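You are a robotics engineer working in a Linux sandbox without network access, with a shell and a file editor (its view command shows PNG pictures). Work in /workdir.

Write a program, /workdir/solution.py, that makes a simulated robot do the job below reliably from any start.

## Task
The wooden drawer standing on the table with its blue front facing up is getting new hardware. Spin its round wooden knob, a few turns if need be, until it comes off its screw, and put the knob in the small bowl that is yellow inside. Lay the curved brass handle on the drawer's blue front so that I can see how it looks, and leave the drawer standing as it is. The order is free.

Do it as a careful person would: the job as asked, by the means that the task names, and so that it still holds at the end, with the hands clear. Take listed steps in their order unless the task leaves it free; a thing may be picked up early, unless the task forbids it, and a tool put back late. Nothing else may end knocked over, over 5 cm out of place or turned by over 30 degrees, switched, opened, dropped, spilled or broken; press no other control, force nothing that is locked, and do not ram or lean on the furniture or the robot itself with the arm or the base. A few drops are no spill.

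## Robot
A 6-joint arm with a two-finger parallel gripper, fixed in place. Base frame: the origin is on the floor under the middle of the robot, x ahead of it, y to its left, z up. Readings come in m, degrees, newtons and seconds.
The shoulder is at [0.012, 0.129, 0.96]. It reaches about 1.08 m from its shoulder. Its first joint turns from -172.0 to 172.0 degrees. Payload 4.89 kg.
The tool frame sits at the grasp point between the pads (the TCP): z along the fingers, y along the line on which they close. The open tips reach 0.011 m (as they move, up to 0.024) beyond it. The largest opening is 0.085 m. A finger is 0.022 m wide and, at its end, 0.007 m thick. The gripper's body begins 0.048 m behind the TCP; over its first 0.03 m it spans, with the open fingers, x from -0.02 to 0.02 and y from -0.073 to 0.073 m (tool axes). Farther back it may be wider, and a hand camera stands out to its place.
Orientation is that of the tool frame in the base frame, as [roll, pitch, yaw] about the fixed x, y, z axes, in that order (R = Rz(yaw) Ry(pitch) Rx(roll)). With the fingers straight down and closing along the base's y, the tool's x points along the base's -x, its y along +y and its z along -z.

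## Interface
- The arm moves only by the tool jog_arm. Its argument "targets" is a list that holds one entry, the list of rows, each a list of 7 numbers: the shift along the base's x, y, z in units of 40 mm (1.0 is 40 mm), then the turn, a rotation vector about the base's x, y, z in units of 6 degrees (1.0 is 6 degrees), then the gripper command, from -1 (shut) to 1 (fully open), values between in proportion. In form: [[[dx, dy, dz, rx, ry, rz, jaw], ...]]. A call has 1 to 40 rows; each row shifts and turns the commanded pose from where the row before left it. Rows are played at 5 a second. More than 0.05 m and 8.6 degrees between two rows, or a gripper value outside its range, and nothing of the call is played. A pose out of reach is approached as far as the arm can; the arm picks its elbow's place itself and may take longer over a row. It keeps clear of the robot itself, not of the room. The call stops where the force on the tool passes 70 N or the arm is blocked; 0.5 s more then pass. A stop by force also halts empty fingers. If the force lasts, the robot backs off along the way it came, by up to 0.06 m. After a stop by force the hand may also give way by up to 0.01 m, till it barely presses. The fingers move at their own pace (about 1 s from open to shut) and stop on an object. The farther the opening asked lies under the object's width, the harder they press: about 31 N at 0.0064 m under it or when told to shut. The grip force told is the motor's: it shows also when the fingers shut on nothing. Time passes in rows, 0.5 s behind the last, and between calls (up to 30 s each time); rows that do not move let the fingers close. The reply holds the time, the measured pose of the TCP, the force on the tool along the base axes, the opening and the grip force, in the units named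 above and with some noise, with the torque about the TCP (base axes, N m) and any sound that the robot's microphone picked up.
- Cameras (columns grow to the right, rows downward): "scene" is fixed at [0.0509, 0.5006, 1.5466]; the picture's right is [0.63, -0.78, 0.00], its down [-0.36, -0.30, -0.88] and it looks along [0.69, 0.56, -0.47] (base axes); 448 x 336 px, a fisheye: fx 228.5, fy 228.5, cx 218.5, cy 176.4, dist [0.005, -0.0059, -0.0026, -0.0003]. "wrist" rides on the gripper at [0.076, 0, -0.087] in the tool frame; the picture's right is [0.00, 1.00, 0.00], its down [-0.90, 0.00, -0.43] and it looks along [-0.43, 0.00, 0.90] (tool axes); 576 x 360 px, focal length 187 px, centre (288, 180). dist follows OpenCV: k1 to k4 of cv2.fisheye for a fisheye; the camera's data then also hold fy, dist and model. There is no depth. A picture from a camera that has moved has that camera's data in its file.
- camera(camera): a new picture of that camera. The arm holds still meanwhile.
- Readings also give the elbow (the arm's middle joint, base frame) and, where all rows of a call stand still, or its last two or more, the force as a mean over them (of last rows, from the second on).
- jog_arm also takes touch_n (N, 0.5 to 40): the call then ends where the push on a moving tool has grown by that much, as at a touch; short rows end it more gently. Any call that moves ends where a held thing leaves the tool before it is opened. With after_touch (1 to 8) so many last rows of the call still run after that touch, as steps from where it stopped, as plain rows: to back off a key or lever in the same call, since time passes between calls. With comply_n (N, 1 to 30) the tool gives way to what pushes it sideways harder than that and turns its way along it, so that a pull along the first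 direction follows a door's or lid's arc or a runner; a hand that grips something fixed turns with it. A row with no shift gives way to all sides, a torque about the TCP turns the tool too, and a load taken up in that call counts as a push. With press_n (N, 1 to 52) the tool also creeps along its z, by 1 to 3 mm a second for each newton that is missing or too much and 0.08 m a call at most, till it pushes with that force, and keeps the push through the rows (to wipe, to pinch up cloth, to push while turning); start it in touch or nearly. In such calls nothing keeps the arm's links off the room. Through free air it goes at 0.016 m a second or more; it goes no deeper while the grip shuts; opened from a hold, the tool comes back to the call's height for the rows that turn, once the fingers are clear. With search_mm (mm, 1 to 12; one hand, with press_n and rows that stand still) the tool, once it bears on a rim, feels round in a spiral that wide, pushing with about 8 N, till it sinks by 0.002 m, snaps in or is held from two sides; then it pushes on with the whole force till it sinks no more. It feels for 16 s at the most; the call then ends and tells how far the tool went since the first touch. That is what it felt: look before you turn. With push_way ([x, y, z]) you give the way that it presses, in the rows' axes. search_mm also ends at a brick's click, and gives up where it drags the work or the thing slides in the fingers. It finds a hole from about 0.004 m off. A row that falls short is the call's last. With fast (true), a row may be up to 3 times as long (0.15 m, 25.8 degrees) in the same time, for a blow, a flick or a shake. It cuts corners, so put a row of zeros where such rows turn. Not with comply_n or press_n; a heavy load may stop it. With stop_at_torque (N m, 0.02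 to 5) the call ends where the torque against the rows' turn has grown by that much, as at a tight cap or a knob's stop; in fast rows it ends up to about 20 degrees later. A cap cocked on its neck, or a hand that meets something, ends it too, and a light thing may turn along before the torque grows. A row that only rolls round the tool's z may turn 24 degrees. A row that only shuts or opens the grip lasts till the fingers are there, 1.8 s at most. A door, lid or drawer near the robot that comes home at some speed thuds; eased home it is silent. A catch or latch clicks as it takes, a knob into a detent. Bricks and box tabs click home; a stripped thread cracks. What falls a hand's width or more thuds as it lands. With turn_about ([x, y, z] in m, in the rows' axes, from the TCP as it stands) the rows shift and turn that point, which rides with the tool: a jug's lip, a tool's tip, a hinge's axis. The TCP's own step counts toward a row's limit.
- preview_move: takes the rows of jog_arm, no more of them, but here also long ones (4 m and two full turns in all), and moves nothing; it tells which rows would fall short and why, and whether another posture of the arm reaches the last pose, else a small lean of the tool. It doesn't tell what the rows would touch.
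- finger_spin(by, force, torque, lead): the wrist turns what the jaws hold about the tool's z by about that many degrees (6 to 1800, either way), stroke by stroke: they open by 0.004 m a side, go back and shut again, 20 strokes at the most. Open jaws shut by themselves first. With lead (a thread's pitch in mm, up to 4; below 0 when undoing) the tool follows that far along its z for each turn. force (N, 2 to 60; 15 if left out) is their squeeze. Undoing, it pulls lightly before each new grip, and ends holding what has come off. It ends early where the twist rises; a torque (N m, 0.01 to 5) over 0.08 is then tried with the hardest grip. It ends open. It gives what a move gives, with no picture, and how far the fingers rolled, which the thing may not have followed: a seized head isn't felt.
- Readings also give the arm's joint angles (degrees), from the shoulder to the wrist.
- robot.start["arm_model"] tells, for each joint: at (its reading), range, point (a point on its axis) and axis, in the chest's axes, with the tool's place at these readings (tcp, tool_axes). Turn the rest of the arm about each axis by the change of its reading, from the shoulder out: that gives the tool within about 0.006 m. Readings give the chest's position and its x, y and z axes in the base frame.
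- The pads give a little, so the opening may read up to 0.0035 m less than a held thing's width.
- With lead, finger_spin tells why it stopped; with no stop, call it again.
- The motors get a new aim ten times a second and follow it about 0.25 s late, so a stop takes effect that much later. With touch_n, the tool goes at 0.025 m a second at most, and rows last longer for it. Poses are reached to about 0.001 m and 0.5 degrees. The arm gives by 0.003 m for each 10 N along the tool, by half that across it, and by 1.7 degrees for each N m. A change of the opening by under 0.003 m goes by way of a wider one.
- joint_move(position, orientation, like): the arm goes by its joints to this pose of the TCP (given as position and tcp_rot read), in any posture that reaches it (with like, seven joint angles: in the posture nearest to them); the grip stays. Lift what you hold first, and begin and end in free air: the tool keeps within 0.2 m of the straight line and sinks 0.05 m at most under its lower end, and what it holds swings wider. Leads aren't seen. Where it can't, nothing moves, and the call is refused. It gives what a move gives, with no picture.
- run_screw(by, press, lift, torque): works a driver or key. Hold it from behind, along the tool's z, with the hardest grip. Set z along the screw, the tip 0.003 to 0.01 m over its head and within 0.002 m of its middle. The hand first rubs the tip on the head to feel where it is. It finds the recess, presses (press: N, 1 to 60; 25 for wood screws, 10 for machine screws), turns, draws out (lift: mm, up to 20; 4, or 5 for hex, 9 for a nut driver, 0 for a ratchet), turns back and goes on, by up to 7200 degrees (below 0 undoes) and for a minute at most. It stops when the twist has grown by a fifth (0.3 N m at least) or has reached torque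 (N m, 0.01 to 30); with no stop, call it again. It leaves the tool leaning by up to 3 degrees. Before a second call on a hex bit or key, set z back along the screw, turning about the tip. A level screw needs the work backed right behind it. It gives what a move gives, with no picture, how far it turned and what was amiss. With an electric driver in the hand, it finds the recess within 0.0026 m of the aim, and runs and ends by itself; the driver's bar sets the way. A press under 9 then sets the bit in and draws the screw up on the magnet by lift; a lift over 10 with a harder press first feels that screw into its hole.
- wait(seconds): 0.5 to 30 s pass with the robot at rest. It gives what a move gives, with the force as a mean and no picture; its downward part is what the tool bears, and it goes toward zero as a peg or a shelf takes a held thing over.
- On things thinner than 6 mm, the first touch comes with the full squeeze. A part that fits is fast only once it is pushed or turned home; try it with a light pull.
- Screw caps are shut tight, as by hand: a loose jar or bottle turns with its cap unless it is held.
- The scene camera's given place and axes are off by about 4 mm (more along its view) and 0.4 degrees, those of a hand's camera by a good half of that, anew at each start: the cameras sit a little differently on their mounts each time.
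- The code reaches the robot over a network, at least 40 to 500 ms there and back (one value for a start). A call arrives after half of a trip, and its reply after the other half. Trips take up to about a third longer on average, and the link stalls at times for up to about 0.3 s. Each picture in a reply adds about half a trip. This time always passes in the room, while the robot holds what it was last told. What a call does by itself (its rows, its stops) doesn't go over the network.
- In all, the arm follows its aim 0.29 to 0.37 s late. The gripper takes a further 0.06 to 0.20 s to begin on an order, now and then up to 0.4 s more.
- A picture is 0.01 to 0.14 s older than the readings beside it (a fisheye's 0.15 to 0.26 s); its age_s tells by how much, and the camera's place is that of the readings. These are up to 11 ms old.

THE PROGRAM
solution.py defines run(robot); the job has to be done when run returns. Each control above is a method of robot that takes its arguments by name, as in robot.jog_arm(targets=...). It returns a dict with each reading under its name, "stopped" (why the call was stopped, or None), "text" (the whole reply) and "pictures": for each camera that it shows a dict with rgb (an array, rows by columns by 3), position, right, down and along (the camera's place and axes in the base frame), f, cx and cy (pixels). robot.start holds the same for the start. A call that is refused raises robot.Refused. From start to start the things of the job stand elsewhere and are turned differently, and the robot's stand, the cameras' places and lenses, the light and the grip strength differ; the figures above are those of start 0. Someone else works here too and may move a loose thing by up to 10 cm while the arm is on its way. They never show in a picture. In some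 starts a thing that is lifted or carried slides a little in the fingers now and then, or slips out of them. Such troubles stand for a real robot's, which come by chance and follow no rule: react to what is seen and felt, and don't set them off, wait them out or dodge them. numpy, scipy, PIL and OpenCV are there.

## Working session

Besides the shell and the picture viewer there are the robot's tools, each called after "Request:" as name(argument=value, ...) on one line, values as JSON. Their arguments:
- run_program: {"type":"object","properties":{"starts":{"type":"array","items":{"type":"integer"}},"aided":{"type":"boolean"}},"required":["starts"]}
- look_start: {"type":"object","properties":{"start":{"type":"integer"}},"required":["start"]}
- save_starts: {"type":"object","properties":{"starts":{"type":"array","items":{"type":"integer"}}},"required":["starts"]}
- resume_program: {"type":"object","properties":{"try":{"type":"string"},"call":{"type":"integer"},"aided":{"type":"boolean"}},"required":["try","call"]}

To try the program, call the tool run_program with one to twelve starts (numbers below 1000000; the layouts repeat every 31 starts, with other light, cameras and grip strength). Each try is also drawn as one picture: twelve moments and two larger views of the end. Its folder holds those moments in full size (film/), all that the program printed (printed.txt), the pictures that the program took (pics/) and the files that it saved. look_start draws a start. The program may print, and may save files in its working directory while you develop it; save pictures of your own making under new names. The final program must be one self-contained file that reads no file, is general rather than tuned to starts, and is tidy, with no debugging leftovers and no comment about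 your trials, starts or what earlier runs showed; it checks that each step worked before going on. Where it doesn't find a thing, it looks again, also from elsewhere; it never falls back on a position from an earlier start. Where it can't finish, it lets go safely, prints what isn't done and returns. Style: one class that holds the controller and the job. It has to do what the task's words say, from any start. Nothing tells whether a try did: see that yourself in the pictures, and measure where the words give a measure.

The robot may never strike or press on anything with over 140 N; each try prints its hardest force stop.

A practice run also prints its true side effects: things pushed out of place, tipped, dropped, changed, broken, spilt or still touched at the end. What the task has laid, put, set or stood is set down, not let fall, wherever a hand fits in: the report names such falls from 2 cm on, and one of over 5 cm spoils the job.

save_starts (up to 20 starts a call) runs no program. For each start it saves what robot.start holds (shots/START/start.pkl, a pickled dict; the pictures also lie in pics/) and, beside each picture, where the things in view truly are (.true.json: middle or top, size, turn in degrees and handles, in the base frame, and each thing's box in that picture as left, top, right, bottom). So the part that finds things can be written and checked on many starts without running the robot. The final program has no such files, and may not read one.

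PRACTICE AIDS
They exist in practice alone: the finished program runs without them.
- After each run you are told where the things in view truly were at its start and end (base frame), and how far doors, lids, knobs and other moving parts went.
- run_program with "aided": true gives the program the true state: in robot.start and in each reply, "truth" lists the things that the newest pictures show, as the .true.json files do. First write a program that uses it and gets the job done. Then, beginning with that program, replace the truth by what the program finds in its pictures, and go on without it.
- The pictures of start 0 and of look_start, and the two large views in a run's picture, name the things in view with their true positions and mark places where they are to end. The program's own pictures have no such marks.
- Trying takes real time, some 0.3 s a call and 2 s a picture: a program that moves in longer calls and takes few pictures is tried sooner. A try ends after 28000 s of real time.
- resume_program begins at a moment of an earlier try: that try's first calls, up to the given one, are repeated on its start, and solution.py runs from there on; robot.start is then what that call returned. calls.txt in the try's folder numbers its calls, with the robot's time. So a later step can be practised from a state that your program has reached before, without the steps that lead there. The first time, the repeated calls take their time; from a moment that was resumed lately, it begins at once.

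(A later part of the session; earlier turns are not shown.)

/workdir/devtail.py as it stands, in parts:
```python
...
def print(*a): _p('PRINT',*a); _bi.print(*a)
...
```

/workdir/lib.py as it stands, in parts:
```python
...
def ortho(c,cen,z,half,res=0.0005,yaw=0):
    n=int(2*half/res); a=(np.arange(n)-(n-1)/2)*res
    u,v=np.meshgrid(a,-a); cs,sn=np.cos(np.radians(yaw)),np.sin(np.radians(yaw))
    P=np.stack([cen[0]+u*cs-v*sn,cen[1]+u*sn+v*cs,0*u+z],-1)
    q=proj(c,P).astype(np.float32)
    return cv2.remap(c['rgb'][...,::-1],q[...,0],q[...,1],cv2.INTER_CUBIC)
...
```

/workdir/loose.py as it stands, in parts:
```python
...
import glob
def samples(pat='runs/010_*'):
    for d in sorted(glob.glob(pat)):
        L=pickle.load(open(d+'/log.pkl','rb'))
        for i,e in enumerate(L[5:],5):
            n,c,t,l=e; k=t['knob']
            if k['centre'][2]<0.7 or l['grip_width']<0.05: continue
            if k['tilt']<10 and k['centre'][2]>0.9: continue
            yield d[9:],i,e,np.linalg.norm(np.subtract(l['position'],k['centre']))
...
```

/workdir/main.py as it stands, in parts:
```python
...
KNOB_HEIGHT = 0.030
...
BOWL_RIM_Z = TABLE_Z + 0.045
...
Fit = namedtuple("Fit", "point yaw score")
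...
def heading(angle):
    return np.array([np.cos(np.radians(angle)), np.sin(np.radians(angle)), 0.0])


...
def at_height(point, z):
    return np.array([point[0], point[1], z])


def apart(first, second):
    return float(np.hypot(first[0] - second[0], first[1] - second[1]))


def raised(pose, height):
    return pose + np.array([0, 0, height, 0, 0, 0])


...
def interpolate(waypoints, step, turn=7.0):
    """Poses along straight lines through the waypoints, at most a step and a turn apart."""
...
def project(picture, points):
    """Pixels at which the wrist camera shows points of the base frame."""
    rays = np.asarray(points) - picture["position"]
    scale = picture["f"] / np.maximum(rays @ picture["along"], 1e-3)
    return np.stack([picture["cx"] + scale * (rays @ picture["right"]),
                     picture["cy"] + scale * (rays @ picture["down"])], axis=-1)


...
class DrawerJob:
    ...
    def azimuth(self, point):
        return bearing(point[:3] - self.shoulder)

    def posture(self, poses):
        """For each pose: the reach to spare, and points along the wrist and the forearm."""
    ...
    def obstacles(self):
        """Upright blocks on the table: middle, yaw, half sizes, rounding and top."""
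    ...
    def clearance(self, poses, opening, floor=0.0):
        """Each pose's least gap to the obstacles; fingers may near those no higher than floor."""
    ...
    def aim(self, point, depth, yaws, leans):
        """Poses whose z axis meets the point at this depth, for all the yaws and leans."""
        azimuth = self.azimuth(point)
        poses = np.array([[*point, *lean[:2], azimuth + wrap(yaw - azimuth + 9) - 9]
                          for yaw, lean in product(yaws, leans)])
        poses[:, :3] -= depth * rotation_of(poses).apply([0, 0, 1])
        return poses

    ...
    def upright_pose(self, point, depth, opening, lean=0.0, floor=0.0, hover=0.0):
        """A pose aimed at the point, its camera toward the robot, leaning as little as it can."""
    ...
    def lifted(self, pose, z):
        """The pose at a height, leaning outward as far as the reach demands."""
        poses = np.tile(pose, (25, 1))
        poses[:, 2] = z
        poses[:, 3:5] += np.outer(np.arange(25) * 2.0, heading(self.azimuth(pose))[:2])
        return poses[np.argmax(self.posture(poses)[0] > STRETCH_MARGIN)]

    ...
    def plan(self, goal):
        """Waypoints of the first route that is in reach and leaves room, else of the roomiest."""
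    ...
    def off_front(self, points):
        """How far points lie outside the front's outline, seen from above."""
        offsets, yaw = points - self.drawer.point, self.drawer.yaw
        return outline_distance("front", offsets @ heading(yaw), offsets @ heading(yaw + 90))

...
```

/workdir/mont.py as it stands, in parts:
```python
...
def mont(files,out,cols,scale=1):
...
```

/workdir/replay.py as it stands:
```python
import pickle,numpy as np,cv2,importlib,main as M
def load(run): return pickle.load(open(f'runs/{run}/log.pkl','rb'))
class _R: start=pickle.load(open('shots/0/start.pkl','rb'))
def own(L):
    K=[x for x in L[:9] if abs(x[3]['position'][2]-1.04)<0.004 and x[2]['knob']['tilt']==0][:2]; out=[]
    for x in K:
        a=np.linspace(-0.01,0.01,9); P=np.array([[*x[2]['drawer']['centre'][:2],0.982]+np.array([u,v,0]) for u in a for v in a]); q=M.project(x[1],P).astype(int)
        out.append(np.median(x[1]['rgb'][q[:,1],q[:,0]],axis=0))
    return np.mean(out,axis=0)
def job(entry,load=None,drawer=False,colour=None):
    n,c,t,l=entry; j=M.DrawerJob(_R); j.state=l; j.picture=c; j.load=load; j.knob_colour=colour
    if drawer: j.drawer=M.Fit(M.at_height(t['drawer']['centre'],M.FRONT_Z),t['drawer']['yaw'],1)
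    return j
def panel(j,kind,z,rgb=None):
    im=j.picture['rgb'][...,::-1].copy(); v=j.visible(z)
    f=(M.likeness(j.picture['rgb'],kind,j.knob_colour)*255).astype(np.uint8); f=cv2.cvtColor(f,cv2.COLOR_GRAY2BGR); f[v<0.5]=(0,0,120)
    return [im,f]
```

```bash
cd /workdir && cat lib.py mont.py; cat runs/011_start19/trace.txt | cut -c1-230 | head -90; ls shots/0 shots/0/pics
```

```text
import numpy as np, cv2, pickle
def proj(c,P):
    d=np.asarray(P,float)-c['position']
    x,y,z=d@c['right'],d@c['down'],d@c['along']
    return np.stack([c['cx']+c['f']*x/z,c['cy']+c['f']*y/z],-1)
def ortho(c,cen,z,half,res=0.0005,yaw=0):
    n=int(2*half/res); a=(np.arange(n)-(n-1)/2)*res
    u,v=np.meshgrid(a,-a); cs,sn=np.cos(np.radians(yaw)),np.sin(np.radians(yaw))
    P=np.stack([cen[0]+u*cs-v*sn,cen[1]+u*sn+v*cs,0*u+z],-1)
    q=proj(c,P).astype(np.float32)
    return cv2.remap(c['rgb'][...,::-1],q[...,0],q[...,1],cv2.INTER_CUBIC)
import glob
def data(pats=('runs/005_*','runs/006_*')):
    for pat in pats:
        for d in sorted(glob.glob(pat)):
            try: L=pickle.load(open(d+'/log.pkl','rb'))
            except FileNotFoundError: continue
            for n,c,t,l in L: yield d[5:],n,c,t,l
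def loc(t,pts,z):
    a=np.radians(t['yaw']);R=np.array([[np.cos(a),-np.sin(a)],[np.sin(a),np.cos(a)]])
    p=np.asarray(pts)@R.T+t['centre'][:2]
    return np.c_[p,np.full(len(p),z)]
import cv2,numpy as np,sys
def mont(files,out,cols,scale=1):
    ims=[cv2.imread(f) if isinstance(f,str) else f for f in files]
    if scale!=1: ims=[cv2.resize(i,None,fx=scale,fy=scale,interpolation=cv2.INTER_CUBIC if scale>1 else cv2.INTER_AREA) for i in ims]
    h=max(i.shape[0] for i in ims);w=max(i.shape[1] for i in ims)
    rows=(len(ims)+cols-1)//cols
    M=np.zeros((rows*h,cols*w,3),np.uint8)
    for k,i in enumerate(ims):
        M[k//cols*h:k//cols*h+i.shape[0],k%cols*w:k%cols*w+i.shape[1]]=i
    cv2.imwrite(out,M)
if __name__=='__main__':
    mont(sys.argv[4:],sys.argv[1],int(sys.argv[2]),float(sys.argv[3]))
1 jog_arm 11  t=3 [0.3068, 0.7062, 1.2429] [ 180.   20. -109.] q 52.2 -11.2 F [0.9, 1.3, -0.1] w 0.0852 0.1  
2 camera #0
   fit front [0.5829 0.5829 0.96  ] 136.3 score 0.86 ('err', array([-3.1,  0.9]), -44.0)
3 jog_arm 9  t=6 [0.5559, 0.5521, 1.1446] [ 180.   12. -132.] q 60.5 -10.9 F [-0.1, -0.1, 0.1] w 0.0852 0.1  
4 camera #1
   fit front [0.5861 0.5797 0.96  ] 136.3 score 0.88 ('err', array([ 0.1, -2.3]), -44.0)
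   fit bowl [0.2181 0.9705 0.805 ] 0.0 score 0.69 ('err', array([ 0.1, -1.5]), -109.0)
   fit handle [0.8789 0.3259 0.7648] 318.4 score 0.67 ('err', array([ 0.9, -1.1]), -41.0)
5 jog_arm 12  t=10 [0.5867, 0.5797, 1.0406] [-180.    0.  -52.] q 49.1 -89.7 F [-0.2, 1.4, 1.1] w 0.0852 0.1  
6 camera #2
   fit mounted knob [0.5849 0.5822 0.982 ] 0.0 score 0.84 ('err', array([-1.1,  0.2]), -44.0)
7 jog_arm 26  t=16 [0.5871, 0.5793, 1.0405] [180.  -0. 128.] q 48.8 89.9 F [-0.4, 0.4, -0.5] w 0.0852 0.0  
8 camera #3
   fit mounted knob [0.5856 0.5777 0.982 ] 0.0 score 0.85 ('err', array([-0.4, -4.3]), -44.0)
9 jog_arm 1  t=18 [0.587, 0.5793, 1.0405] [180.  -0. 128.] q 48.8 89.9 F [-0.6, 0.7, 0.2] w 0.0603 0.1  
10 jog_arm 1  t=19 [0.5852, 0.5797, 1.0217] [180.  -0. 128.] q 51.7 89.9 F [-0.3, -0.4, -0.4] w 0.0603 0.1  
11 jog_arm 7 4 t=22 [0.5853, 0.5807, 0.9883] [-180.    0.  128.] q 55.2 90.4 F [0.7, -0.2, -1.2] w 0.0603 0.0  
12 jog_arm 1  t=23 [0.5855, 0.5793, 0.9883] [-180.   -0.  128.] q 55.5 90.3 F [0.3, 0.2, 0.5] w 0.0603 0.1  
13 jog_arm 1  t=24 [0.5847, 0.5801, 0.9883] [-180.    0.  128.] q 55.5 89.9 F [0.1, 0.2, 0.6] w 0.0603 0.1  
14 camera #4
   fit mounted knob [0.5841 0.5814 0.982 ] 0.0 score 0.70 ('err', array([-1.9, -0.6]), -44.0)
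15 finger_spin   t=98 [0.5859, 0.5821, 0.9912] [-180.   -0.    8.] q 54.7 -149.5 F [0.1, -0.5, -0.1] w 0.0482 0.1 ['fingers rolled: -960.0', 'strokes: 6'] 
16 finger_spin   t=165 [0.5861, 0.582, 0.9928] [-180.    1.    7.] q 53.7 -148.9 F [-0.6, -1.1, -0.3] w 0.0482 0.1 ['fingers rolled: -720.0', 'strokes: 5'] 
   TRUTH knob [0.586, 0.582, 0.979] -> [0.587, 0.583, 0.984] 14.0 1
17 finger_spin   t=214 [0.5871, 0.5828, 0.9994] [179.   1.   6.] q 51.8 -148.1 F [-0.7, 0.0, -0.6] w 0.0324 28.2 ['fingers rolled: -540.0', 'strokes: 4', 'stopped: it has come off its thread and is still held'] 
18 jog_arm 1  t=215 [0.5871, 0.5828, 0.9995] [179.   1.   6.] q 51.8 -148.1 F [-0.1, -0.2, -0.8] w 0.0324 28.2  
19 jog_arm 2  t=216 [0.5871, 0.5828, 0.9995] [179.   1.   6.] q 51.8 -148.1 F [0.5, 0.0, 0.0] w 0.0324 27.4  
20 jog_arm 4  t=218 [0.5857, 0.5828, 1.0258] [179.   1.   6.] q 48.5 -148.1 F [0.8, 0.1, -0.8] w 0.0324 27.4  ('LOAD', array([  0.,   0., -15.]), 1)
21 jog_arm 40  t=227 [0.3005, 0.8747, 0.9222] [180.  14. -99.] q 41.9 -15.4 F [-0.9, 0.2, 0.6] w 0.0324 27.5  ('LOAD', array([  1.,   3., -14.]), 14)
22 jog_arm 11  t=230 [0.2154, 0.9613, 0.873] [-180.   18.  -99.] q 22.8 -8.2 F [-0.3, 0.7, -0.3] w 0.0324 27.7  ('LOAD', array([  2.,   5., -14.]), 19)
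23 camera #5
   fit bowl [0.2161 0.9693 0.805 ] 0.0 score 0.89 ('err', array([-1.9, -2.7]), -109.0)
24 jog_arm 13 5 t=234 [0.2147, 0.9623, 0.8101] [180.  18. -99.] q 25.6 -8.1 F [0.1, 0.2, -0.2] w 0.0324 27.7  ('LOAD', array([  1.,   5., -14.]), 18)
25 jog_arm 1  t=235 [0.214, 0.9612, 0.8096] [180.  18. -99.] q 26.2 -8.1 F [1.0, -1.0, 0.4] w 0.0324 28.0  ('LOAD', array([  1.,   5., -14.]), 18)
26 jog_arm 28 2 t=238 [0.2144, 0.9612, 0.7972] [180.  18. -99.] q 26.7 -8.1 F [-0.4, 0.3, 0.5] w 0.0324 27.9 ['stopped in row 14: the force on the tool changed by as much '] ('LOAD', array([  1.,   5., -13.]), 18)
27 jog_arm 2  t=240 [0.2144, 0.9612, 0.7972] [180.  18. -99.] q 26.7 -8.1 F [-0.5, -0.1, -0.5] w 0.0324 27.9  ('LOAD', array([  1.,   5., -13.]), 18)
   TRUTH knob [0.215, 0.966, 0.784] -> [0.217, 0.97, 0.782] -91.0 0
28 jog_arm 1  t=241 [0.2144, 0.9612, 0.7973] [180.  18. -99.] q 26.7 -8.1 F [0.2, 0.0, 0.3] w 0.045 0.0  
29 jog_arm 9  t=244 [0.214, 0.962, 0.8636] [180.  18. -99.] q 22.3 -8.1 F [1.0, 0.2, -1.4] w 0.045 0.1  
30 jog_arm 5  t=246 [0.2054, 0.9042, 0.9918] [180.  14. -99.] q 31.6 -8.7 F [1.0, -0.1, -0.1] w 0.045 0.1  
31 jog_arm 1  t=248 [0.2055, 0.9041, 0.9922] [180.  14. -99.] q 31.6 -8.7 F [0.3, -0.6, 0.3] w 0.0846 0.1  
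32 camera #6
   fit knob [0.2162 0.9757 0.775 ] 0.0 score 0.72 ('err', array([-0.8,  5.7]), -91.0)
   fit bowl [0.2162 0.9685 0.805 ] 0.0 score 0.82 ('err', array([-1.8, -3.5]), -109.0)
PRINT Done: the knob is in the bowl.
33 jog_arm 35  t=257 [0.8475, 0.3138, 0.9992] [-180.    8. -158.] q 45.6 -9.5 F [0.1, -0.5, 0.2] w 0.0846 0.1  
34 camera #7
   fit handle [0.8775 0.3242 0.7648] 318.0 score 0.78 ('err', array([-0.5, -2.8]), -41.0)
35 jog_arm 1  t=260 [0.8482, 0.313, 0.9993] [-180.    8. -158.] q 45.4 -9.6 F [1.0, -0.7, 0.1] w 0.0259 0.1  
36 jog_arm 10  t=263 [0.888, 0.3381, 0.8546] [180.   0. 138.] q 26.3 55.6 F [0.8, 0.5, -0.4] w 0.0259 0.1  
37 jog_arm 1  t=265 [0.888, 0.338, 0.8541] [180.   0. 138.] q 26.5 55.5 F [0.8, 0.7, -0.1] w 0.0706 0.1  
38 camera #8
   fit handle [0.8766 0.324  0.7648] 318.8 score 0.85 ('err', array([-1.4, -3. ]), -41.0)
39 jog_arm 1  t=267 [0.888, 0.338, 0.8541] [180.   0. 138.] q 26.5 55.5 F [-0.7, 1.0, -0.2] w 0.0259 0.0  
40 jog_arm 1  t=268 [0.8894, 0.3359, 0.8238] [-180.    0.  138.] q 27.7 55.0 F [-0.6, 0.4, -0.6] w 0.0259 0.1  
41 jog_arm 5 5 t=270 [0.8884, 0.3357, 0.8] [180.   0. 139.] q 30.9 54.4 F [0.4, 0.9, -0.8] w 0.0259 0.1  
42 jog_arm 29 2 t=275 [0.8872, 0.3359, 0.7838] [180.   0. 139.] q 32.1 54.4 F [-0.6, -0.2, 0.5] w 0.0259 0.0 ['stopped in row 18: the force on the tool changed by as much '] 
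43 jog_arm 1  t=276 [0.8872, 0.3359, 0.7838] [180.   0. 139.] q 32.2 54.4 F [0.5, 0.4, 0.4] w 0.0259 0.1  
44 jog_arm 1  t=277 [0.8872, 0.3359, 0.785] [180.   0. 139.] q 32.1 54.4 F [0.3, 0.1, 0.0] w 0.0096 27.6  
45 jog_arm 2  t=278 [0.8872, 0.3359, 0.785] [180.   0. 139.] q 32.1 54.4 F [0.3, -0.7, 1.1] w 0.0096 27.7  
46 jog_arm 9  t=281 [0.8867, 0.3365, 0.8547] [180.   0. 139.] q 27.4 54.4 F [-0.1, -0.1, 0.1] w 0.0096 28.3  ('LOAD', array([-10., -11., -20.]), 0)
47 jog_arm 40  t=290 [0.6166, 0.5128, 1.0827] [ 180.   10. -132.] q 63.5 -15.9 F [0.3, -0.1, -0.8] w 0.0096 28.3  ('LOAD', array([ 12.,  -8., -20.]), 10)
48 jog_arm 8  t=293 [0.5599, 0.5506, 1.1465] [ 180.   12. -132.] q 59.9 -10.7 F [-0.5, 1.3, -0.8] w 0.0096 27.7  ('LOAD', array([ 13.,  -7., -20.]), 12)
49 camera #9
   fit front [0.5841 0.5784 0.96  ] 136.3 score 0.85 ('err', array([-1.9, -3.6]), -44.0)
50 jog_arm 23  t=298 [0.5598, 0.5542, 1.0453] [180.   0. -43.] q 58.2 -99.0 F [0.4, 0.2, -0.9] w 0.0096 27.6  ('LOAD', array([ 10.,  10., -20.]), 0)
51 jog_arm 9 5 t=301 [0.5604, 0.5549, 1.0014] [180.   0. -43.] q 63.2 -99.0 F [-0.3, 0.1, -0.4] w 0.0096 27.9  ('LOAD', array([ 11.,  10., -20.]), 0)
52 jog_arm 29 2 t=305 [0.561, 0.5544, 0.985] [180.   0. -43.] q 65.0 -99.1 F [-0.1, -0.7, -0.1] w 0.0096 28.1 ['stopped in row 18: the force on the tool changed by as much '] ('LOAD', array([ 10.,  10., -20.]), 0)
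53 jog_arm 2  t=307 [0.561, 0.5543, 0.985] [180.   0. -43.] q 65.0 -99.1 F [0.0, -0.1, -0.1] w 0.0096 27.7  ('LOAD', array([ 10.,  10., -20.]), 0)
54 jog_arm 1  t=308 [0.561, 0.5543, 0.985] [180.   0. -43.] q 65.0 -99.1 F [-0.3, 0.3, 0.2] w 0.0211 0.0  
55 jog_arm 9  t=311 [0.56, 0.5548, 1.055] [180.   0. -43.] q 56.7 -99.0 F [-0.2, 0.3, -0.2] w 0.0211 0.1  
56 jog_arm 13  t=314 [0.5405, 0.5297, 1.1988] [ 180.    8. -132.] q 51.8 -11.2 F [0.3, 1.2, -0.4] w 0.0211 0.1  
57 jog_arm 1  t=316 [0.5406, 0.5295, 1.1988] [ 180.    8. -132.] q 51.8 -11.1 F [0.1, -0.4, 0.5] w 0.085 0.0  
58 camera #10
   fit handle [0.573  0.5645 0.9648] 136.3 score 0.81 ('err', array([2. , 0.5]), 137.0)
PRINT Done: the handle lies on the drawer's front.
shots/0:
pics
start.pkl

shots/0/pics:
000_scene.json
000_scene.png
000_scene.true.json
000_wrist.json
000_wrist.png
000_wrist.true.json
```

```bash
cd /workdir && cat > rt.py <<'EOF'
import pickle,json,numpy as np,main as M,time,sys
N={'dresser drawer':'drawer','old wooden knob':'knob','small bowl':'bowl','curved brass handle':'handle'}
def truth(s):
    T={}
    for f in ('scene','wrist'):
        d=json.load(open(f'shots/{s}/pics/000_{f}.true.json'))
        d=d if isinstance(d,list) else d.get('things',d)
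        for t in d:
            if t['name'] in N: T[N[t['name']]]=t
    return T
class J(M.DrawerJob):
    @property
    def pose(self): return self._pose.copy()
def mk(s):
    class R: start=pickle.load(open(f'shots/{s}/start.pkl','rb'))
    j=J(R); T=truth(s)
    j.drawer=M.Fit(M.at_height(T['drawer']['centre'],M.FRONT_Z),T['drawer']['yaw'],1)
    if 'bowl' in T: j.known['bowl']=M.Fit(M.at_height(T['bowl']['centre'],M.BOWL_RIM_Z),0,1)
    return j,T
if __name__=='__main__':
  for s in range(31):
    j,T=mk(s)
    if 'bowl' not in T: print(s,'no bowl'); continue
    az=j.azimuth(j.drawer.point)
    j._pose=np.r_[j.drawer.point[:2],1.026,0,0,az+148]; j.load='knob'; j.opening=0; j.knob_is_on=False
    floor=M.at_height(j.known['bowl'].point,M.BOWL_FLOOR_Z)
    goal=j.upright_pose(floor,M.KNOB_HEIGHT-0.002,0.045,floor=M.BOWL_RIM_Z,hover=M.HOVER)
    g=j.lifted(goal,goal[2]+M.HOVER+0.01); t=time.time(); r=j.plan(g); t=time.time()-t
    P=M.interpolate([j.pose,*r],0.01); ds=np.linalg.norm(np.diff(P[:,:3],axis=0),axis=1)
    off=j.off_front(P[1:,:3])
    print(s,'%.1fs'%t,'len %.2f'%ds.sum(),'high&off %.2f'%ds[(P[1:,2]>0.92)&(off>0)].sum(),'bowl off %.2f'%j.off_front(floor),[ (round(M.apart(p,j.drawer.point),2),round(p[2],2),round(np.hypot(*p[3:5])),round(p[5]-az)) for p in r])
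EOF
python3 rt.py | sed 's/np.float64//g'
```

```text
0 0.0s len 0.46 high&off 0.21 bowl off 0.25 [(0.0, (1.03), 0, 148), (0.18, (1.03), 0, 28), (0.41, (0.88), 0, 28)]
1 0.0s len 0.75 high&off 0.22 bowl off 0.53 [(0.0, (1.03), 0, 148), (0.0, (1.03), 0, 148), (0.17, (1.03), 6, 38), (0.17, (0.87), 6, 38), (0.6, (0.87), 21, 38)]
2 0.0s len 0.47 high&off 0.26 bowl off 0.21 [(0.0, (1.03), 0, 148), (0.18, (1.03), 0, 29), (0.43, (0.88), 0, 29)]
3 0.0s len 0.48 high&off 0.23 bowl off 0.27 [(0.0, (1.03), 0, 148), (0.19, (1.03), 0, 29), (0.43, (0.88), 0, 29)]
4 0.0s len 0.78 high&off 0.21 bowl off 0.45 [(0.0, (1.03), 0, 148), (0.0, (1.03), 0, 148), (0.27, (1.03), 4, 41), (0.27, (0.87), 4, 41), (0.63, (0.87), 9, 41)]
5 0.0s len 0.72 high&off 0.21 bowl off 0.50 [(0.0, (1.03), 0, 148), (0.0, (1.03), 0, 148), (0.16, (1.03), 1, 38), (0.16, (0.87), 1, 38), (0.57, (0.87), 3, 38)]
6 0.0s len 0.55 high&off 0.25 bowl off 0.34 [(0.0, (1.03), 0, 148), (0.15, (1.03), 3, 33), (0.52, (0.87), 12, 33)]
7 0.1s len 0.40 high&off 0.17 bowl off 0.16 [(0.0, (1.03), 0, 148), (0.19, (1.03), 0, 25), (0.34, (0.88), 0, 25)]
8 0.0s len 0.53 high&off 0.25 bowl off 0.32 [(0.0, (1.03), 0, 148), (0.14, (1.03), 5, 30), (0.49, (0.87), 18, 30)]
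9 0.0s len 0.40 high&off 0.23 bowl off 0.28 [(0.0, (1.03), 0, 148), (0.05, (1.03), 0, 28), (0.36, (0.88), 0, 28)]
10 0.1s len 0.37 high&off 0.15 bowl off 0.13 [(0.0, (1.03), 0, 148), (0.17, (1.03), 0, 20), (0.3, (0.88), 0, 20)]Traceback (most recent call last):
  File "/workdir/rt.py", line 28, in <module>
    g=j.lifted(goal,goal[2]+M.HOVER+0.01); t=time.time(); r=j.plan(g); t=time.time()-t
                    ~~~~^^^
TypeError: 'NoneType' object is not subscriptable
```

```bash
cd /workdir && cat > /tmp/t.py <<'EOF'
import sys; sys.path.insert(0,'/workdir')
from rt import *
for s in range(31):
    j,T=mk(s)
    if 'bowl' not in T: print(s,'no bowl'); continue
    az=j.azimuth(j.drawer.point)
    j._pose=np.r_[j.drawer.point[:2],1.026,0,0,az+148]; j.load='knob'; j.opening=0; j.knob_is_on=False
    floor=M.at_height(j.known['bowl'].point,M.BOWL_FLOOR_Z)
    goal=j.upright_pose(floor,M.KNOB_HEIGHT-0.002,0.045,floor=M.BOWL_RIM_Z,hover=M.HOVER)
    print(s,'drawer',T['drawer']['centre'],T['drawer']['yaw'],'bowl',T['bowl']['centre'],'rad %.3f'%M.apart(floor,j.shoulder),'off %.2f'%j.off_front(floor),None if goal is None else (np.round(goal[3:]),round(np.hypot(*goal[3:5]))))
EOF
python3 /tmp/t.py
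```

```text
0 drawer [0.59, 0.607, 0.864] 147.0 bowl [0.269, 0.868, 0.783] rad 0.893 off 0.25 (array([ 0.,  0., 76.]), 0)
1 drawer [0.681, 0.497, 0.864] -128.0 bowl [0.296, 0.967, 0.783] rad 0.995 off 0.53 (array([ 5., 20., 76.]), 21)
2 drawer [0.657, 0.547, 0.864] -12.0 bowl [0.336, 0.832, 0.783] rad 0.877 off 0.21 (array([ 0.,  0., 72.]), 0)
3 drawer [0.622, 0.622, 0.864] -45.0 bowl [0.271, 0.875, 0.783] rad 0.900 off 0.27 (array([ 0.,  0., 76.]), 0)
4 drawer [0.721, 0.495, 0.864] -57.0 bowl [0.256, 0.926, 0.783] rad 0.947 off 0.45 (array([ 2.,  9., 78.]), 9)
5 drawer [0.602, 0.486, 0.864] -134.0 bowl [0.218, 0.906, 0.783] rad 0.920 off 0.50 (array([ 1.,  3., 80.]), 3)
6 drawer [0.546, 0.594, 0.864] -26.0 bowl [0.163, 0.948, 0.783] rad 0.954 off 0.34 (array([ 1., 12., 84.]), 12)
7 drawer [0.587, 0.587, 0.864] -45.0 bowl [0.281, 0.737, 0.783] rad 0.769 off 0.16 (array([ 0.,  0., 73.]), 0)
8 drawer [0.622, 0.527, 0.864] -74.0 bowl [0.349, 0.946, 0.783] rad 0.989 off 0.32 (array([ 5., 17., 73.]), 18)
9 drawer [0.613, 0.487, 0.864] 71.0 bowl [0.319, 0.696, 0.783] rad 0.743 off 0.28 (array([ 0.,  0., 70.]), 0)
10 drawer [0.611, 0.571, 0.864] 124.0 bowl [0.419, 0.795, 0.783] rad 0.872 off 0.13 (array([ 0.,  0., 66.]), 0)
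11 drawer [0.471, 0.733, 0.864] 148.0 bowl [0.301, 0.964, 0.783] rad 0.994 off 0.11 None
12 drawer [0.628, 0.564, 0.864] -73.0 bowl [0.346, 0.952, 0.783] rad 0.994 off 0.29 (array([ 6., 20., 73.]), 21)
13 drawer [0.598, 0.549, 0.864] -113.0 bowl [0.457, 0.695, 0.783] rad 0.800 off 0.12 (array([ 0.,  0., 60.]), 0)
14 drawer [0.624, 0.573, 0.864] -30.0 bowl [0.442, 0.781, 0.783] rad 0.869 off 0.10 (array([ 0.,  0., 64.]), 0)
15 drawer [0.526, 0.58, 0.864] -142.0 bowl [0.284, 0.696, 0.783] rad 0.731 off 0.18 (array([ 0.,  0., 72.]), 0)
16 drawer [0.633, 0.463, 0.864] 56.0 bowl [0.3, 0.873, 0.783] rad 0.905 off 0.44 (array([ 0.,  0., 75.]), 0)
17 drawer [0.686, 0.553, 0.864] -92.0 bowl [0.406, 0.957, 0.783] rad 1.018 off 0.23 (array([ 9., 25., 70.]), 27)
18 drawer [0.607, 0.542, 0.864] -125.0 bowl [0.427, 0.669, 0.783] rad 0.763 off 0.16 (array([ 0.,  0., 61.]), 0)
19 drawer [0.586, 0.582, 0.864] -44.0 bowl [0.218, 0.972, 0.783] rad 0.985 off 0.38 (array([ 3., 18., 81.]), 18)
20 drawer [0.672, 0.538, 0.864] -45.0 bowl [0.384, 0.79, 0.783] rad 0.854 off 0.22 (array([ 0.,  0., 68.]), 0)
21 drawer [0.624, 0.613, 0.864] -128.0 bowl [0.303, 0.917, 0.783] rad 0.949 off 0.38 (array([ 2.,  9., 75.]), 9)
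22 drawer [0.6, 0.549, 0.864] -98.0 bowl [0.216, 0.919, 0.783] rad 0.932 off 0.37 (array([ 1.,  6., 80.]), 6)
23 drawer [0.539, 0.538, 0.864] -45.0 bowl [0.297, 0.736, 0.783] rad 0.773 off 0.15 (array([ 0.,  0., 72.]), 0)
24 drawer [0.525, 0.635, 0.864] -56.0 bowl [0.302, 0.989, 0.783] rad 1.018 off 0.26 (array([22., 22., 46.]), 31)
25 drawer [0.587, 0.658, 0.864] -45.0 bowl [0.356, 0.795, 0.783] rad 0.848 off 0.10 (array([ 0.,  0., 70.]), 0)
26 drawer [0.63, 0.524, 0.864] 43.0 bowl [0.312, 0.757, 0.783] rad 0.798 off 0.32 (array([ 0.,  0., 72.]), 0)
27 drawer [0.622, 0.623, 0.864] -45.0 bowl [0.41, 0.833, 0.783] rad 0.904 off 0.14 (array([ 0.,  0., 67.]), 0)
28 drawer [0.664, 0.585, 0.864] -33.0 bowl [0.345, 0.837, 0.783] rad 0.884 off 0.24 (array([ 0.,  0., 71.]), 0)
29 drawer [0.655, 0.444, 0.864] 44.0 bowl [0.203, 0.842, 0.783] rad 0.854 off 0.54 (array([ 0.,  0., 80.]), 0)
30 drawer [0.587, 0.587, 0.864] -45.0 bowl [0.366, 0.82, 0.783] rad 0.875 off 0.16 (array([ 0.,  0., 70.]), 0)
```

```bash
cd /workdir && ls -d runs/*start11; for d in runs/*start11; do echo $d; ls $d; cut -c1-220 $d/printed.txt | head -70; done
```

```text
runs/005_start11
runs/005_start11
calls.txt
film
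film.png
log.pkl
pics
printed.txt
solution.py
```

Request:
look_start(start=11)

```text
clock: 0.0
position: [0.4609, 0.1593, 1.2076]
tcp_rot: [180.0, 0.0, -180.0]
contact_force: [-0.7, 0.3, 0.3]
wrist_torque: [-0.04, -0.02, 0.0]
grip_width: 0.0853
grip_force: 0.1
joint angles: [3.6, -10.2, 0.0, 89.7, 79.5, 90.0, 3.6]
elbow: [-0.0143, 0.0032, 1.3782]
chest position: [-0.0001, -0.0, 0.9598]
chest axes: [[1.0, 0.0, 0.0], [0.0, 1.0, 0.0], [0.0, 0.0, 1.0]]
pictures: runs/012_start11/pics/000_scene.png, runs/012_start11/pics/000_wrist.png
```

View /workdir/runs/012_start11/pics/000_scene.png

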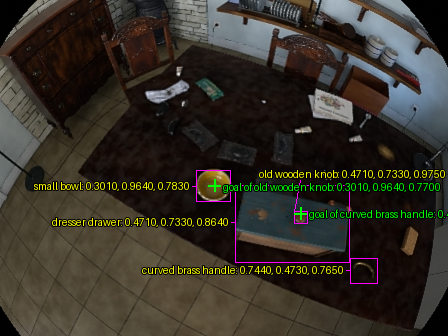

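```bash
cd /workdir && cat runs/005_start11/calls.txt | cut -c1-200 | head -50; cat shots/11/pics/000_scene.true.json | head -80; grep -h -l "0.301, 0.964" runs/*/trace.txt runs/*/printed.txt; ls runs
```

```text
1 2.8 s jog_arm
2 3.1 s camera
3 5.5 s jog_arm
4 5.9 s camera
5 9.5 s jog_arm
6 9.8 s camera
7 16.1 s jog_arm
8 16.4 s camera
9 20.4 s jog_arm
10 23.1 s jog_arm
11 23.4 s camera
12 25.5 s jog_arm
13 25.8 s camera
14 31.5 s jog_arm
15 31.8 s camera
16 36.3 s jog_arm
17 36.6 s camera
{"time_s": 0.0, "things": [{"name": "dresser drawer", "centre": [0.471, 0.733, 0.864], "size": [0.32, 0.13, 0.208], "yaw": 148.0, "tilt": 0, "foot_top_z": [0.76, 0.968], "box": [235, 185, 349, 262]}, {"name": "old wooden knob", "centre": [0.471, 0.733, 0.975], "size": [0.033, 0.033, 0.03], "yaw": 148.0, "tilt": 0, "foot_top_z": [0.96, 0.99], "box": [294, 211, 307, 223]}, {"name": "small bowl", "centre": [0.301, 0.964, 0.783], "size": [0.12, 0.117, 0.046], "yaw": -111.0, "tilt": 0, "foot_top_z": [0.76, 0.806], "box": [196, 170, 230, 201]}, {"name": "curved brass handle", "centre": [0.744, 0.473, 0.765], "size": [0.111, 0.043, 0.014], "yaw": -49.0, "tilt": 0, "foot_top_z": [0.758, 0.772], "box": [350, 258, 377, 283]}]}003_start0
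004_start0
005_start10
005_start11
005_start12
005_start14
005_start2
005_start3
005_start4
005_start5
005_start6
005_start7
005_start8
005_start9
006_start46
006_start47
006_start48
006_start50
006_start51
006_start53
006_start55
006_start56
006_start57
006_start58
006_start60
006_start61
007_start1
007_start13
007_start2
008_start15
008_start16
008_start17
008_start18
008_start19
008_start20
008_start21
008_start22
008_start23
008_start24
008_start25
008_start26
009_start19
010_start27
010_start28
010_start29
010_start30
010_start31
010_start32
010_start33
010_start34
010_start35
010_start36
010_start37
010_start38
011_start17
011_start19
011_start24
011_start39
011_start40
011_start41
012_start11
```

```bash
cd /workdir && cat > /tmp/t.py <<'EOF'
import sys; sys.path.insert(0,'/workdir')
from rt import *
from main import *
for s in (11,17,24):
    j,T=mk(s)
    az=j.azimuth(j.drawer.point)
    j._pose=np.r_[j.drawer.point[:2],1.026,0,0,az+148]; j.load='knob'; j.opening=0; j.knob_is_on=False
    floor=M.at_height(j.known['bowl'].point,M.BOWL_FLOOR_Z)
    azb=j.azimuth(floor)
    print('start',s)
    for out in range(12,48,3):
        row=[]
        for side in range(-40,41,8):
            poses=j.aim(floor,KNOB_HEIGHT-0.002,azb+np.arange(-150,151,30),[out*heading(azb)+side*heading(azb+90)])
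            r=np.full(len(poses),np.inf); sp=r.copy()
            for h in (0,0.035,0.07):
                l=raised(poses,h); r=np.minimum(r,j.clearance(l,0.045,BOWL_RIM_Z)); sp=np.minimum(sp,j.posture(l)[0])
            k=np.argmax(np.where(sp>0.007,r,r-1))
            row.append('%4.0f/%4.0f'%(r[k]*1000,sp[k]*1000))
        print(out,*row)
EOF
python3 /tmp/t.py
```

```text
start 11
12    6/ -36    5/ -31  -10/ -27  -17/ -24   -9/ -23   -4/ -22   -6/ -22  -11/ -24  -25/ -26  -31/ -30  -45/ -35
15    5/ -24    8/ -19  -18/ -14  -26/ -11  -17/  -9  -13/  -8  -13/  -8  -17/ -10  -29/ -13  -38/ -17  -53/ -22
18    4/ -13    4/  -7  -25/  -2  -35/   2  -26/   4  -22/   5  -22/   5  -27/   3  -37/   1  -47/  -4  -55/  -9
21    3/  -3    0/   5  -30/  10  -44/  14  -36/  17  -31/  18  -32/  18  -36/  16  -45/  13  -55/   9  -55/   4
24    2/   6   -2/  15  -30/  21  -45/  26  -44/  29  -41/  30  -42/  30  -47/  29  -55/  25  -55/  21  -55/  15
27    1/  14   -2/  25  -27/  32  -36/  37  -38/  40  -42/  42  -46/  42  -52/  40  -55/  37  -55/  32  -55/  26
30    1/  21   -2/  33  -22/  42  -26/  48  -29/  51  -33/  53  -37/  53  -54/  51  -55/  48  -55/  42  -55/  34
33   -0/  27    0/  40  -15/  50  -18/  57  -20/  62  -23/  64  -29/  64  -52/  62  -55/  58  -55/  51  -55/  42
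36   -1/  33    2/  47   -9/  57  -10/  65  -12/  71  -15/  73  -33/  73  -55/  71  -55/  66  -55/  58  -55/  49
39   -1/  38    0/  52   -2/  64   -3/  72   -4/  78   -7/  81  -36/  81  -55/  78  -55/  73  -55/  65  -55/  54
42   -1/  41   -0/  57    1/  69    3/  79    3/  85   -4/  88  -36/  87  -55/  84  -55/  78  -55/  70  -55/  59
45   -1/  44   -1/  61    0/  74    2/  84    3/  90   -6/  93  -39/  93  -55/  90  -55/  83  -55/  74  -55/  62
start 17
12    6/ -59    8/ -55   13/ -51   16/ -48   20/ -46   21/ -46   20/ -46   16/ -48   13/ -50    6/ -54  -23/ -59
15    5/ -48    8/ -42   13/ -38   13/ -35   19/ -33   20/ -32   19/ -32   13/ -34   13/ -37    7/ -40  -19/ -45
18    4/ -37    9/ -31   10/ -26   12/ -22   16/ -20   19/ -19   16/ -19   12/ -21   10/ -23    9/ -27  -14/ -33
21    3/ -27    9/ -19    8/ -14   12/ -10   14/  -7   17/  -6   14/  -6   12/  -8    8/ -11    9/ -15   -9/ -20
24    2/ -18    7/  -9    7/  -3   12/   2   12/   5   16/   6   12/   6   12/   5    7/   1    7/  -3   -5/  -9
27    1/ -10    6/   1    9/   8   12/  13    9/  16   14/  18    9/  18   12/  16    9/  13    6/   8   -1/   2
30    1/  -3    4/   9    9/  18   10/  24    8/  27   13/  29    8/  29   10/  27    9/  24    4/  18    1/  10
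33   -0/   4    3/  16    7/  26    9/  33    7/  37   11/  39    7/  39    9/  37    7/  33    3/  27   -0/  18
36   -1/   9    2/  23    5/  33    8/  41    9/  47    9/  49    9/  49    8/  46    5/  41    2/  34   -1/  25
39   -1/  14    0/  28    3/  40    5/  48    7/  54    8/  57    7/  57    5/  54    3/  48    0/  40   -1/  30
42   -1/  18   -0/  33    1/  45    3/  55    5/  60    6/  63    5/  63    3/  60    1/  54   -0/  46   -1/  34
45   -1/  21   -1/  37    0/  50    2/  60    3/  66    3/  69    3/  69    2/  65    0/  59   -1/  50   -1/  37
start 24
12    6/ -60    8/ -55   13/ -51   16/ -49   18/ -47    1/ -46   -8/ -47  -13/ -48  -21/ -51  -32/ -54  -45/ -59
15    5/ -48    8/ -43   13/ -39   13/ -35   15/ -33   -2/ -32  -13/ -33  -21/ -34  -28/ -37  -40/ -41  -54/ -46
18    4/ -37    9/ -31   10/ -26   12/ -23   15/ -20   -5/ -19  -20/ -19  -27/ -21  -37/ -24  -48/ -28  -55/ -33
21    3/ -27    9/ -20    8/ -14   12/ -10    7/  -8  -17/  -6  -32/  -7  -36/  -8  -46/ -11  -55/ -15  -55/ -21
24    2/ -18    7/  -9    7/  -3   12/   2    0/   4  -29/   6  -42/   6  -47/   4  -55/   1  -55/  -3  -55/  -9
27    1/ -10    6/   0    9/   8   12/  13   -3/  16  -35/  18  -53/  17  -55/  16  -55/  12  -55/   8  -55/   1
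30    1/  -3    4/   8    9/  18   10/  23   -4/  27  -33/  29  -52/  29  -55/  27  -55/  23  -55/  18  -55/  10
33   -0/   3    3/  16    7/  26    9/  33   -3/  37  -28/  39  -45/  39  -55/  37  -55/  33  -55/  26  -55/  18
36   -1/   9    2/  22    5/  33    8/  41   -1/  46  -21/  49  -38/  48  -55/  46  -55/  41  -55/  34  -55/  24
39   -1/  13    0/  28    3/  40    5/  48    3/  54  -15/  56  -32/  56  -49/  53  -55/  48  -55/  40  -55/  30
42   -1/  17   -0/  33    1/  45    3/  54    5/  60  -10/  63  -26/  63  -43/  60  -55/  54  -55/  45  -55/  34
45   -1/  20   -1/  37    0/  50    2/  59    3/  66   -5/  68  -21/  68  -38/  65  -55/  59  -55/  49  -55/  37
```

```bash
cd /workdir && cat > /tmp/t.py <<'EOF'
import sys; sys.path.insert(0,'/workdir')
from rt import *
from main import *
j,T=mk(11)
print(j.shoulder,j.side_offset,j.upper_arm,j.forearm,j.wrist_link,j.hand_length)
az=j.azimuth(j.drawer.point)
j._pose=np.r_[j.drawer.point[:2],1.026,0,0,az+148]; j.load='knob'; j.opening=0; j.knob_is_on=False
floor=M.at_height(j.known['bowl'].point,M.BOWL_FLOOR_Z)
azb=j.azimuth(floor)
obs=j.obstacles()
for out in (18,21,24,27):
  for side in (-40,-36,-32,-28,-24):
    poses=j.aim(floor,KNOB_HEIGHT-0.002,azb+np.arange(-150,151,15),[out*heading(azb)+side*heading(azb+90)])
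    G=[]
    for o in obs:
        j.obstacles=lambda o=o:[o]
        G.append(j.clearance(poses,0.045,BOWL_RIM_Z))
    G=np.array(G); k=G.min(0).argmax()
    print(out,side,round(poses[k,5]-azb),np.round(G[:,k]*1000),[round(1000*j.posture(raised(poses,h))[0][k]) for h in (0,0.035,0.07)], np.round(j.posture(poses)[1][k][[0,3,7]],3).tolist())
EOF
python3 /tmp/t.py; ls runs/011_start24/film
```

```text
[0.0599 0.     0.9598] 0.13397697 0.42495884155768043 0.3920418690760882 0.09996667000000001 0.24202934
18 -40 -150 [  9.  32. 200.   4.] [-13, -12, -13] [[0.117, 0.931, 0.962], [0.098, 0.839, 0.928], [0.229, 0.811, 0.928]]
18 -36 -135 [ 16.  18. 186.   7.] [-8, -8, -10] [[0.131, 0.926, 0.973], [0.11, 0.834, 0.939], [0.241, 0.805, 0.939]]
18 -32 90 [ 36.   4. 172.   5.] [-5, -5, -7] [[0.145, 0.921, 0.983], [0.123, 0.83, 0.95], [0.253, 0.798, 0.95]]
18 -28 90 [ 39. -10. 158.   5.] [-1, -2, -4] [[0.161, 0.917, 0.993], [0.137, 0.826, 0.959], [0.267, 0.792, 0.959]]
18 -24 -120 [ 33. -25. 143.   5.] [2, 1, -2] [[0.177, 0.912, 1.001], [0.151, 0.821, 0.967], [0.28, 0.785, 0.967]]
21 -40 -135 [  8.  28. 198.   3.] [-3, -2, -2] [[0.115, 0.919, 0.957], [0.096, 0.829, 0.918], [0.227, 0.802, 0.918]]
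21 -36 -150 [ 12.  15. 185.   6.] [2, 2, 1] [[0.129, 0.914, 0.969], [0.108, 0.824, 0.929], [0.239, 0.795, 0.929]]
21 -32 -120 [ 21.   0. 171.   9.] [6, 6, 5] [[0.143, 0.909, 0.979], [0.121, 0.82, 0.94], [0.252, 0.788, 0.94]]
21 -28 -105 [ 30. -14. 157.   6.] [10, 9, 7] [[0.158, 0.904, 0.988], [0.135, 0.815, 0.949], [0.265, 0.781, 0.949]]
21 -24 75 [ 33. -30. 142.   5.] [13, 12, 10] [[0.174, 0.899, 0.996], [0.149, 0.81, 0.957], [0.278, 0.774, 0.957]]
24 -40 -150 [  4.  25. 197.   2.] [6, 7, 7] [[0.113, 0.907, 0.952], [0.095, 0.82, 0.907], [0.226, 0.792, 0.907]]
24 -36 -150 [ 10.  12. 184.   5.] [11, 12, 11] [[0.127, 0.902, 0.964], [0.107, 0.815, 0.919], [0.238, 0.785, 0.919]]
24 -32 -150 [ 15.  -2. 171.   7.] [16, 16, 15] [[0.141, 0.897, 0.974], [0.12, 0.81, 0.929], [0.25, 0.778, 0.929]]
24 -28 -150 [ 21. -16. 157.   9.] [20, 20, 18] [[0.156, 0.892, 0.983], [0.133, 0.805, 0.939], [0.263, 0.771, 0.939]]
24 -24 -150 [ 26. -30. 142.   7.] [23, 23, 21] [[0.172, 0.886, 0.991], [0.147, 0.8, 0.947], [0.276, 0.764, 0.947]]
27 -40 -150 [  2.  24. 196.   1.] [14, 16, 16] [[0.112, 0.895, 0.947], [0.094, 0.811, 0.896], [0.225, 0.783, 0.896]]
27 -36 -150 [  7.  11. 183.   3.] [19, 21, 21] [[0.125, 0.89, 0.958], [0.106, 0.806, 0.908], [0.236, 0.776, 0.908]]
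27 -32 120 [ 41.  -2. 170.   5.] [25, 26, 25] [[0.139, 0.885, 0.968], [0.119, 0.801, 0.918], [0.249, 0.769, 0.918]]
27 -28 150 [ 41. -15. 157.   5.] [29, 30, 29] [[0.154, 0.879, 0.977], [0.132, 0.795, 0.928], [0.261, 0.761, 0.928]]
27 -24 -75 [ 35. -27. 143.   5.] [33, 33, 32] [[0.17, 0.874, 0.985], [0.146, 0.79, 0.936], [0.275, 0.754, 0.936]]
00_0s.png
01_5s.png
02_22s.png
03_96s.png
04_161s.png
05_209s.png
06_236s.png
07_248s.png
08_262s.png
09_276s.png
10_312s.png
11_314s.png
```

View /workdir/runs/011_start24/film.png

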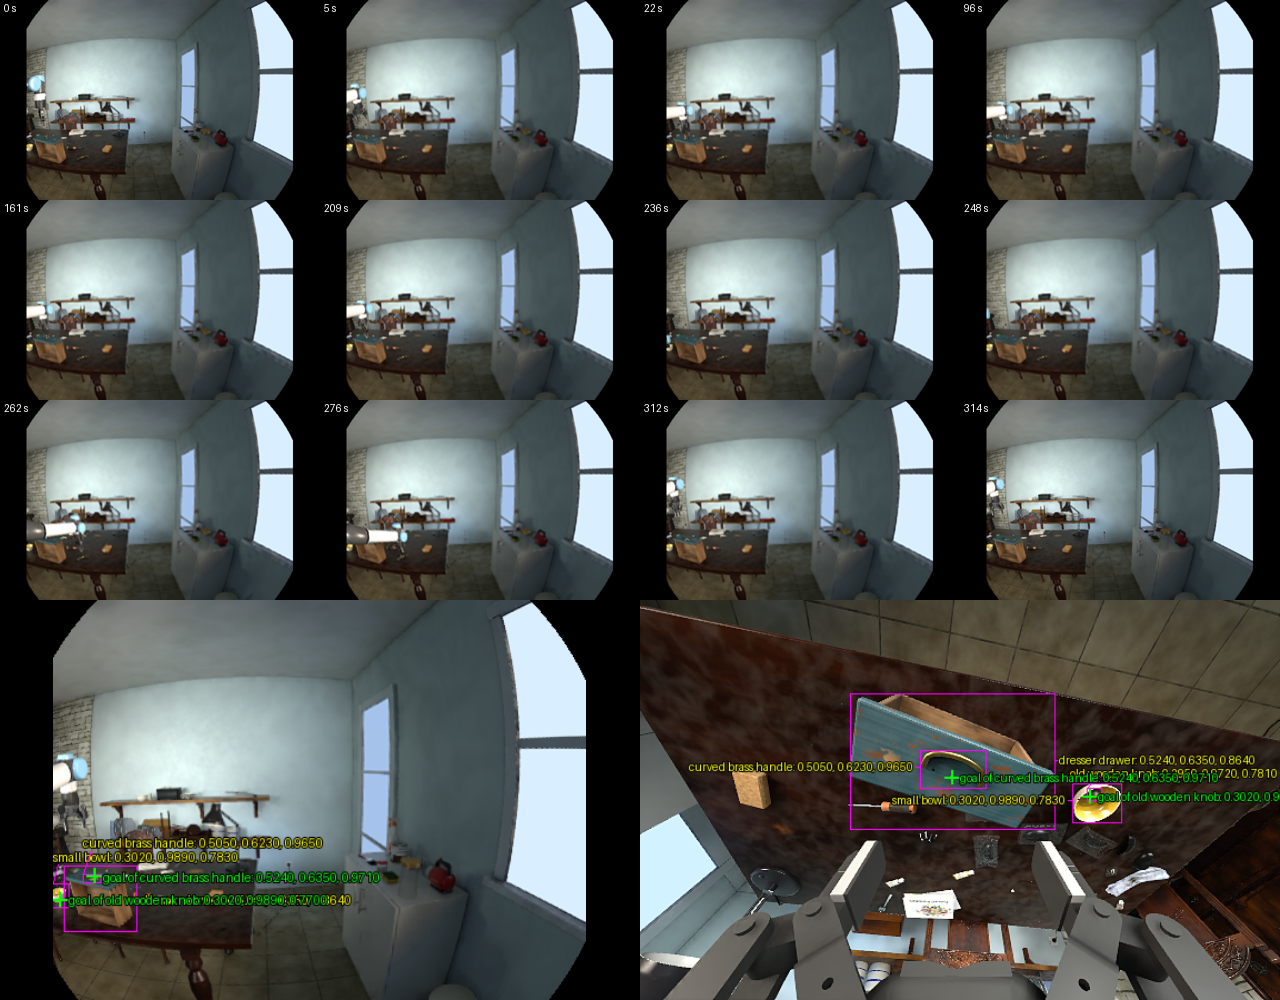

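```bash
cd /workdir && cat > inbowl.py <<'EOF'
from replay import *
from lib import *
from mont import mont
import glob
def views(pats=('runs/008_*','runs/010_*','runs/011_*','runs/007_*')):
    for pat in pats:
      for d in sorted(glob.glob(pat)):
        try: L=pickle.load(open(d+'/log.pkl','rb'))
        except FileNotFoundError: continue
        for i,e in enumerate(L):
            if len(e)!=4: continue
            n,c,t,l=e
            if 'bowl' not in t or 'knob' not in t or l['grip_width']<0.04: continue
            b=np.array(t['bowl']['centre']); k=np.array(t['knob']['centre'])
            if np.linalg.norm(np.subtract(l['position'],b))>0.36: continue
            q=M.project(c,b)
            if not(60<q[0]<516 and 30<q[1]<260): continue
            yield d[5:],i,e,L,M.apart(b,k)<0.05 and k[2]<0.8
if __name__=='__main__':
    A=[];B=[]
    for r,i,e,L,inside in views():
        b=e[2]['bowl']['centre']
        im=ortho(e[1],b,0.785,0.075,0.001)
        cv2.putText(im,r[4:]+' %d'%i,(2,10),0,0.35,(255,255,255))
        (A if inside else B).append(im)
    print(len(A),len(B))
    mont(A[:32]+B[:16],'v/a.png',8,1)
EOF
python3 inbowl.py
```

```text
21 39
```

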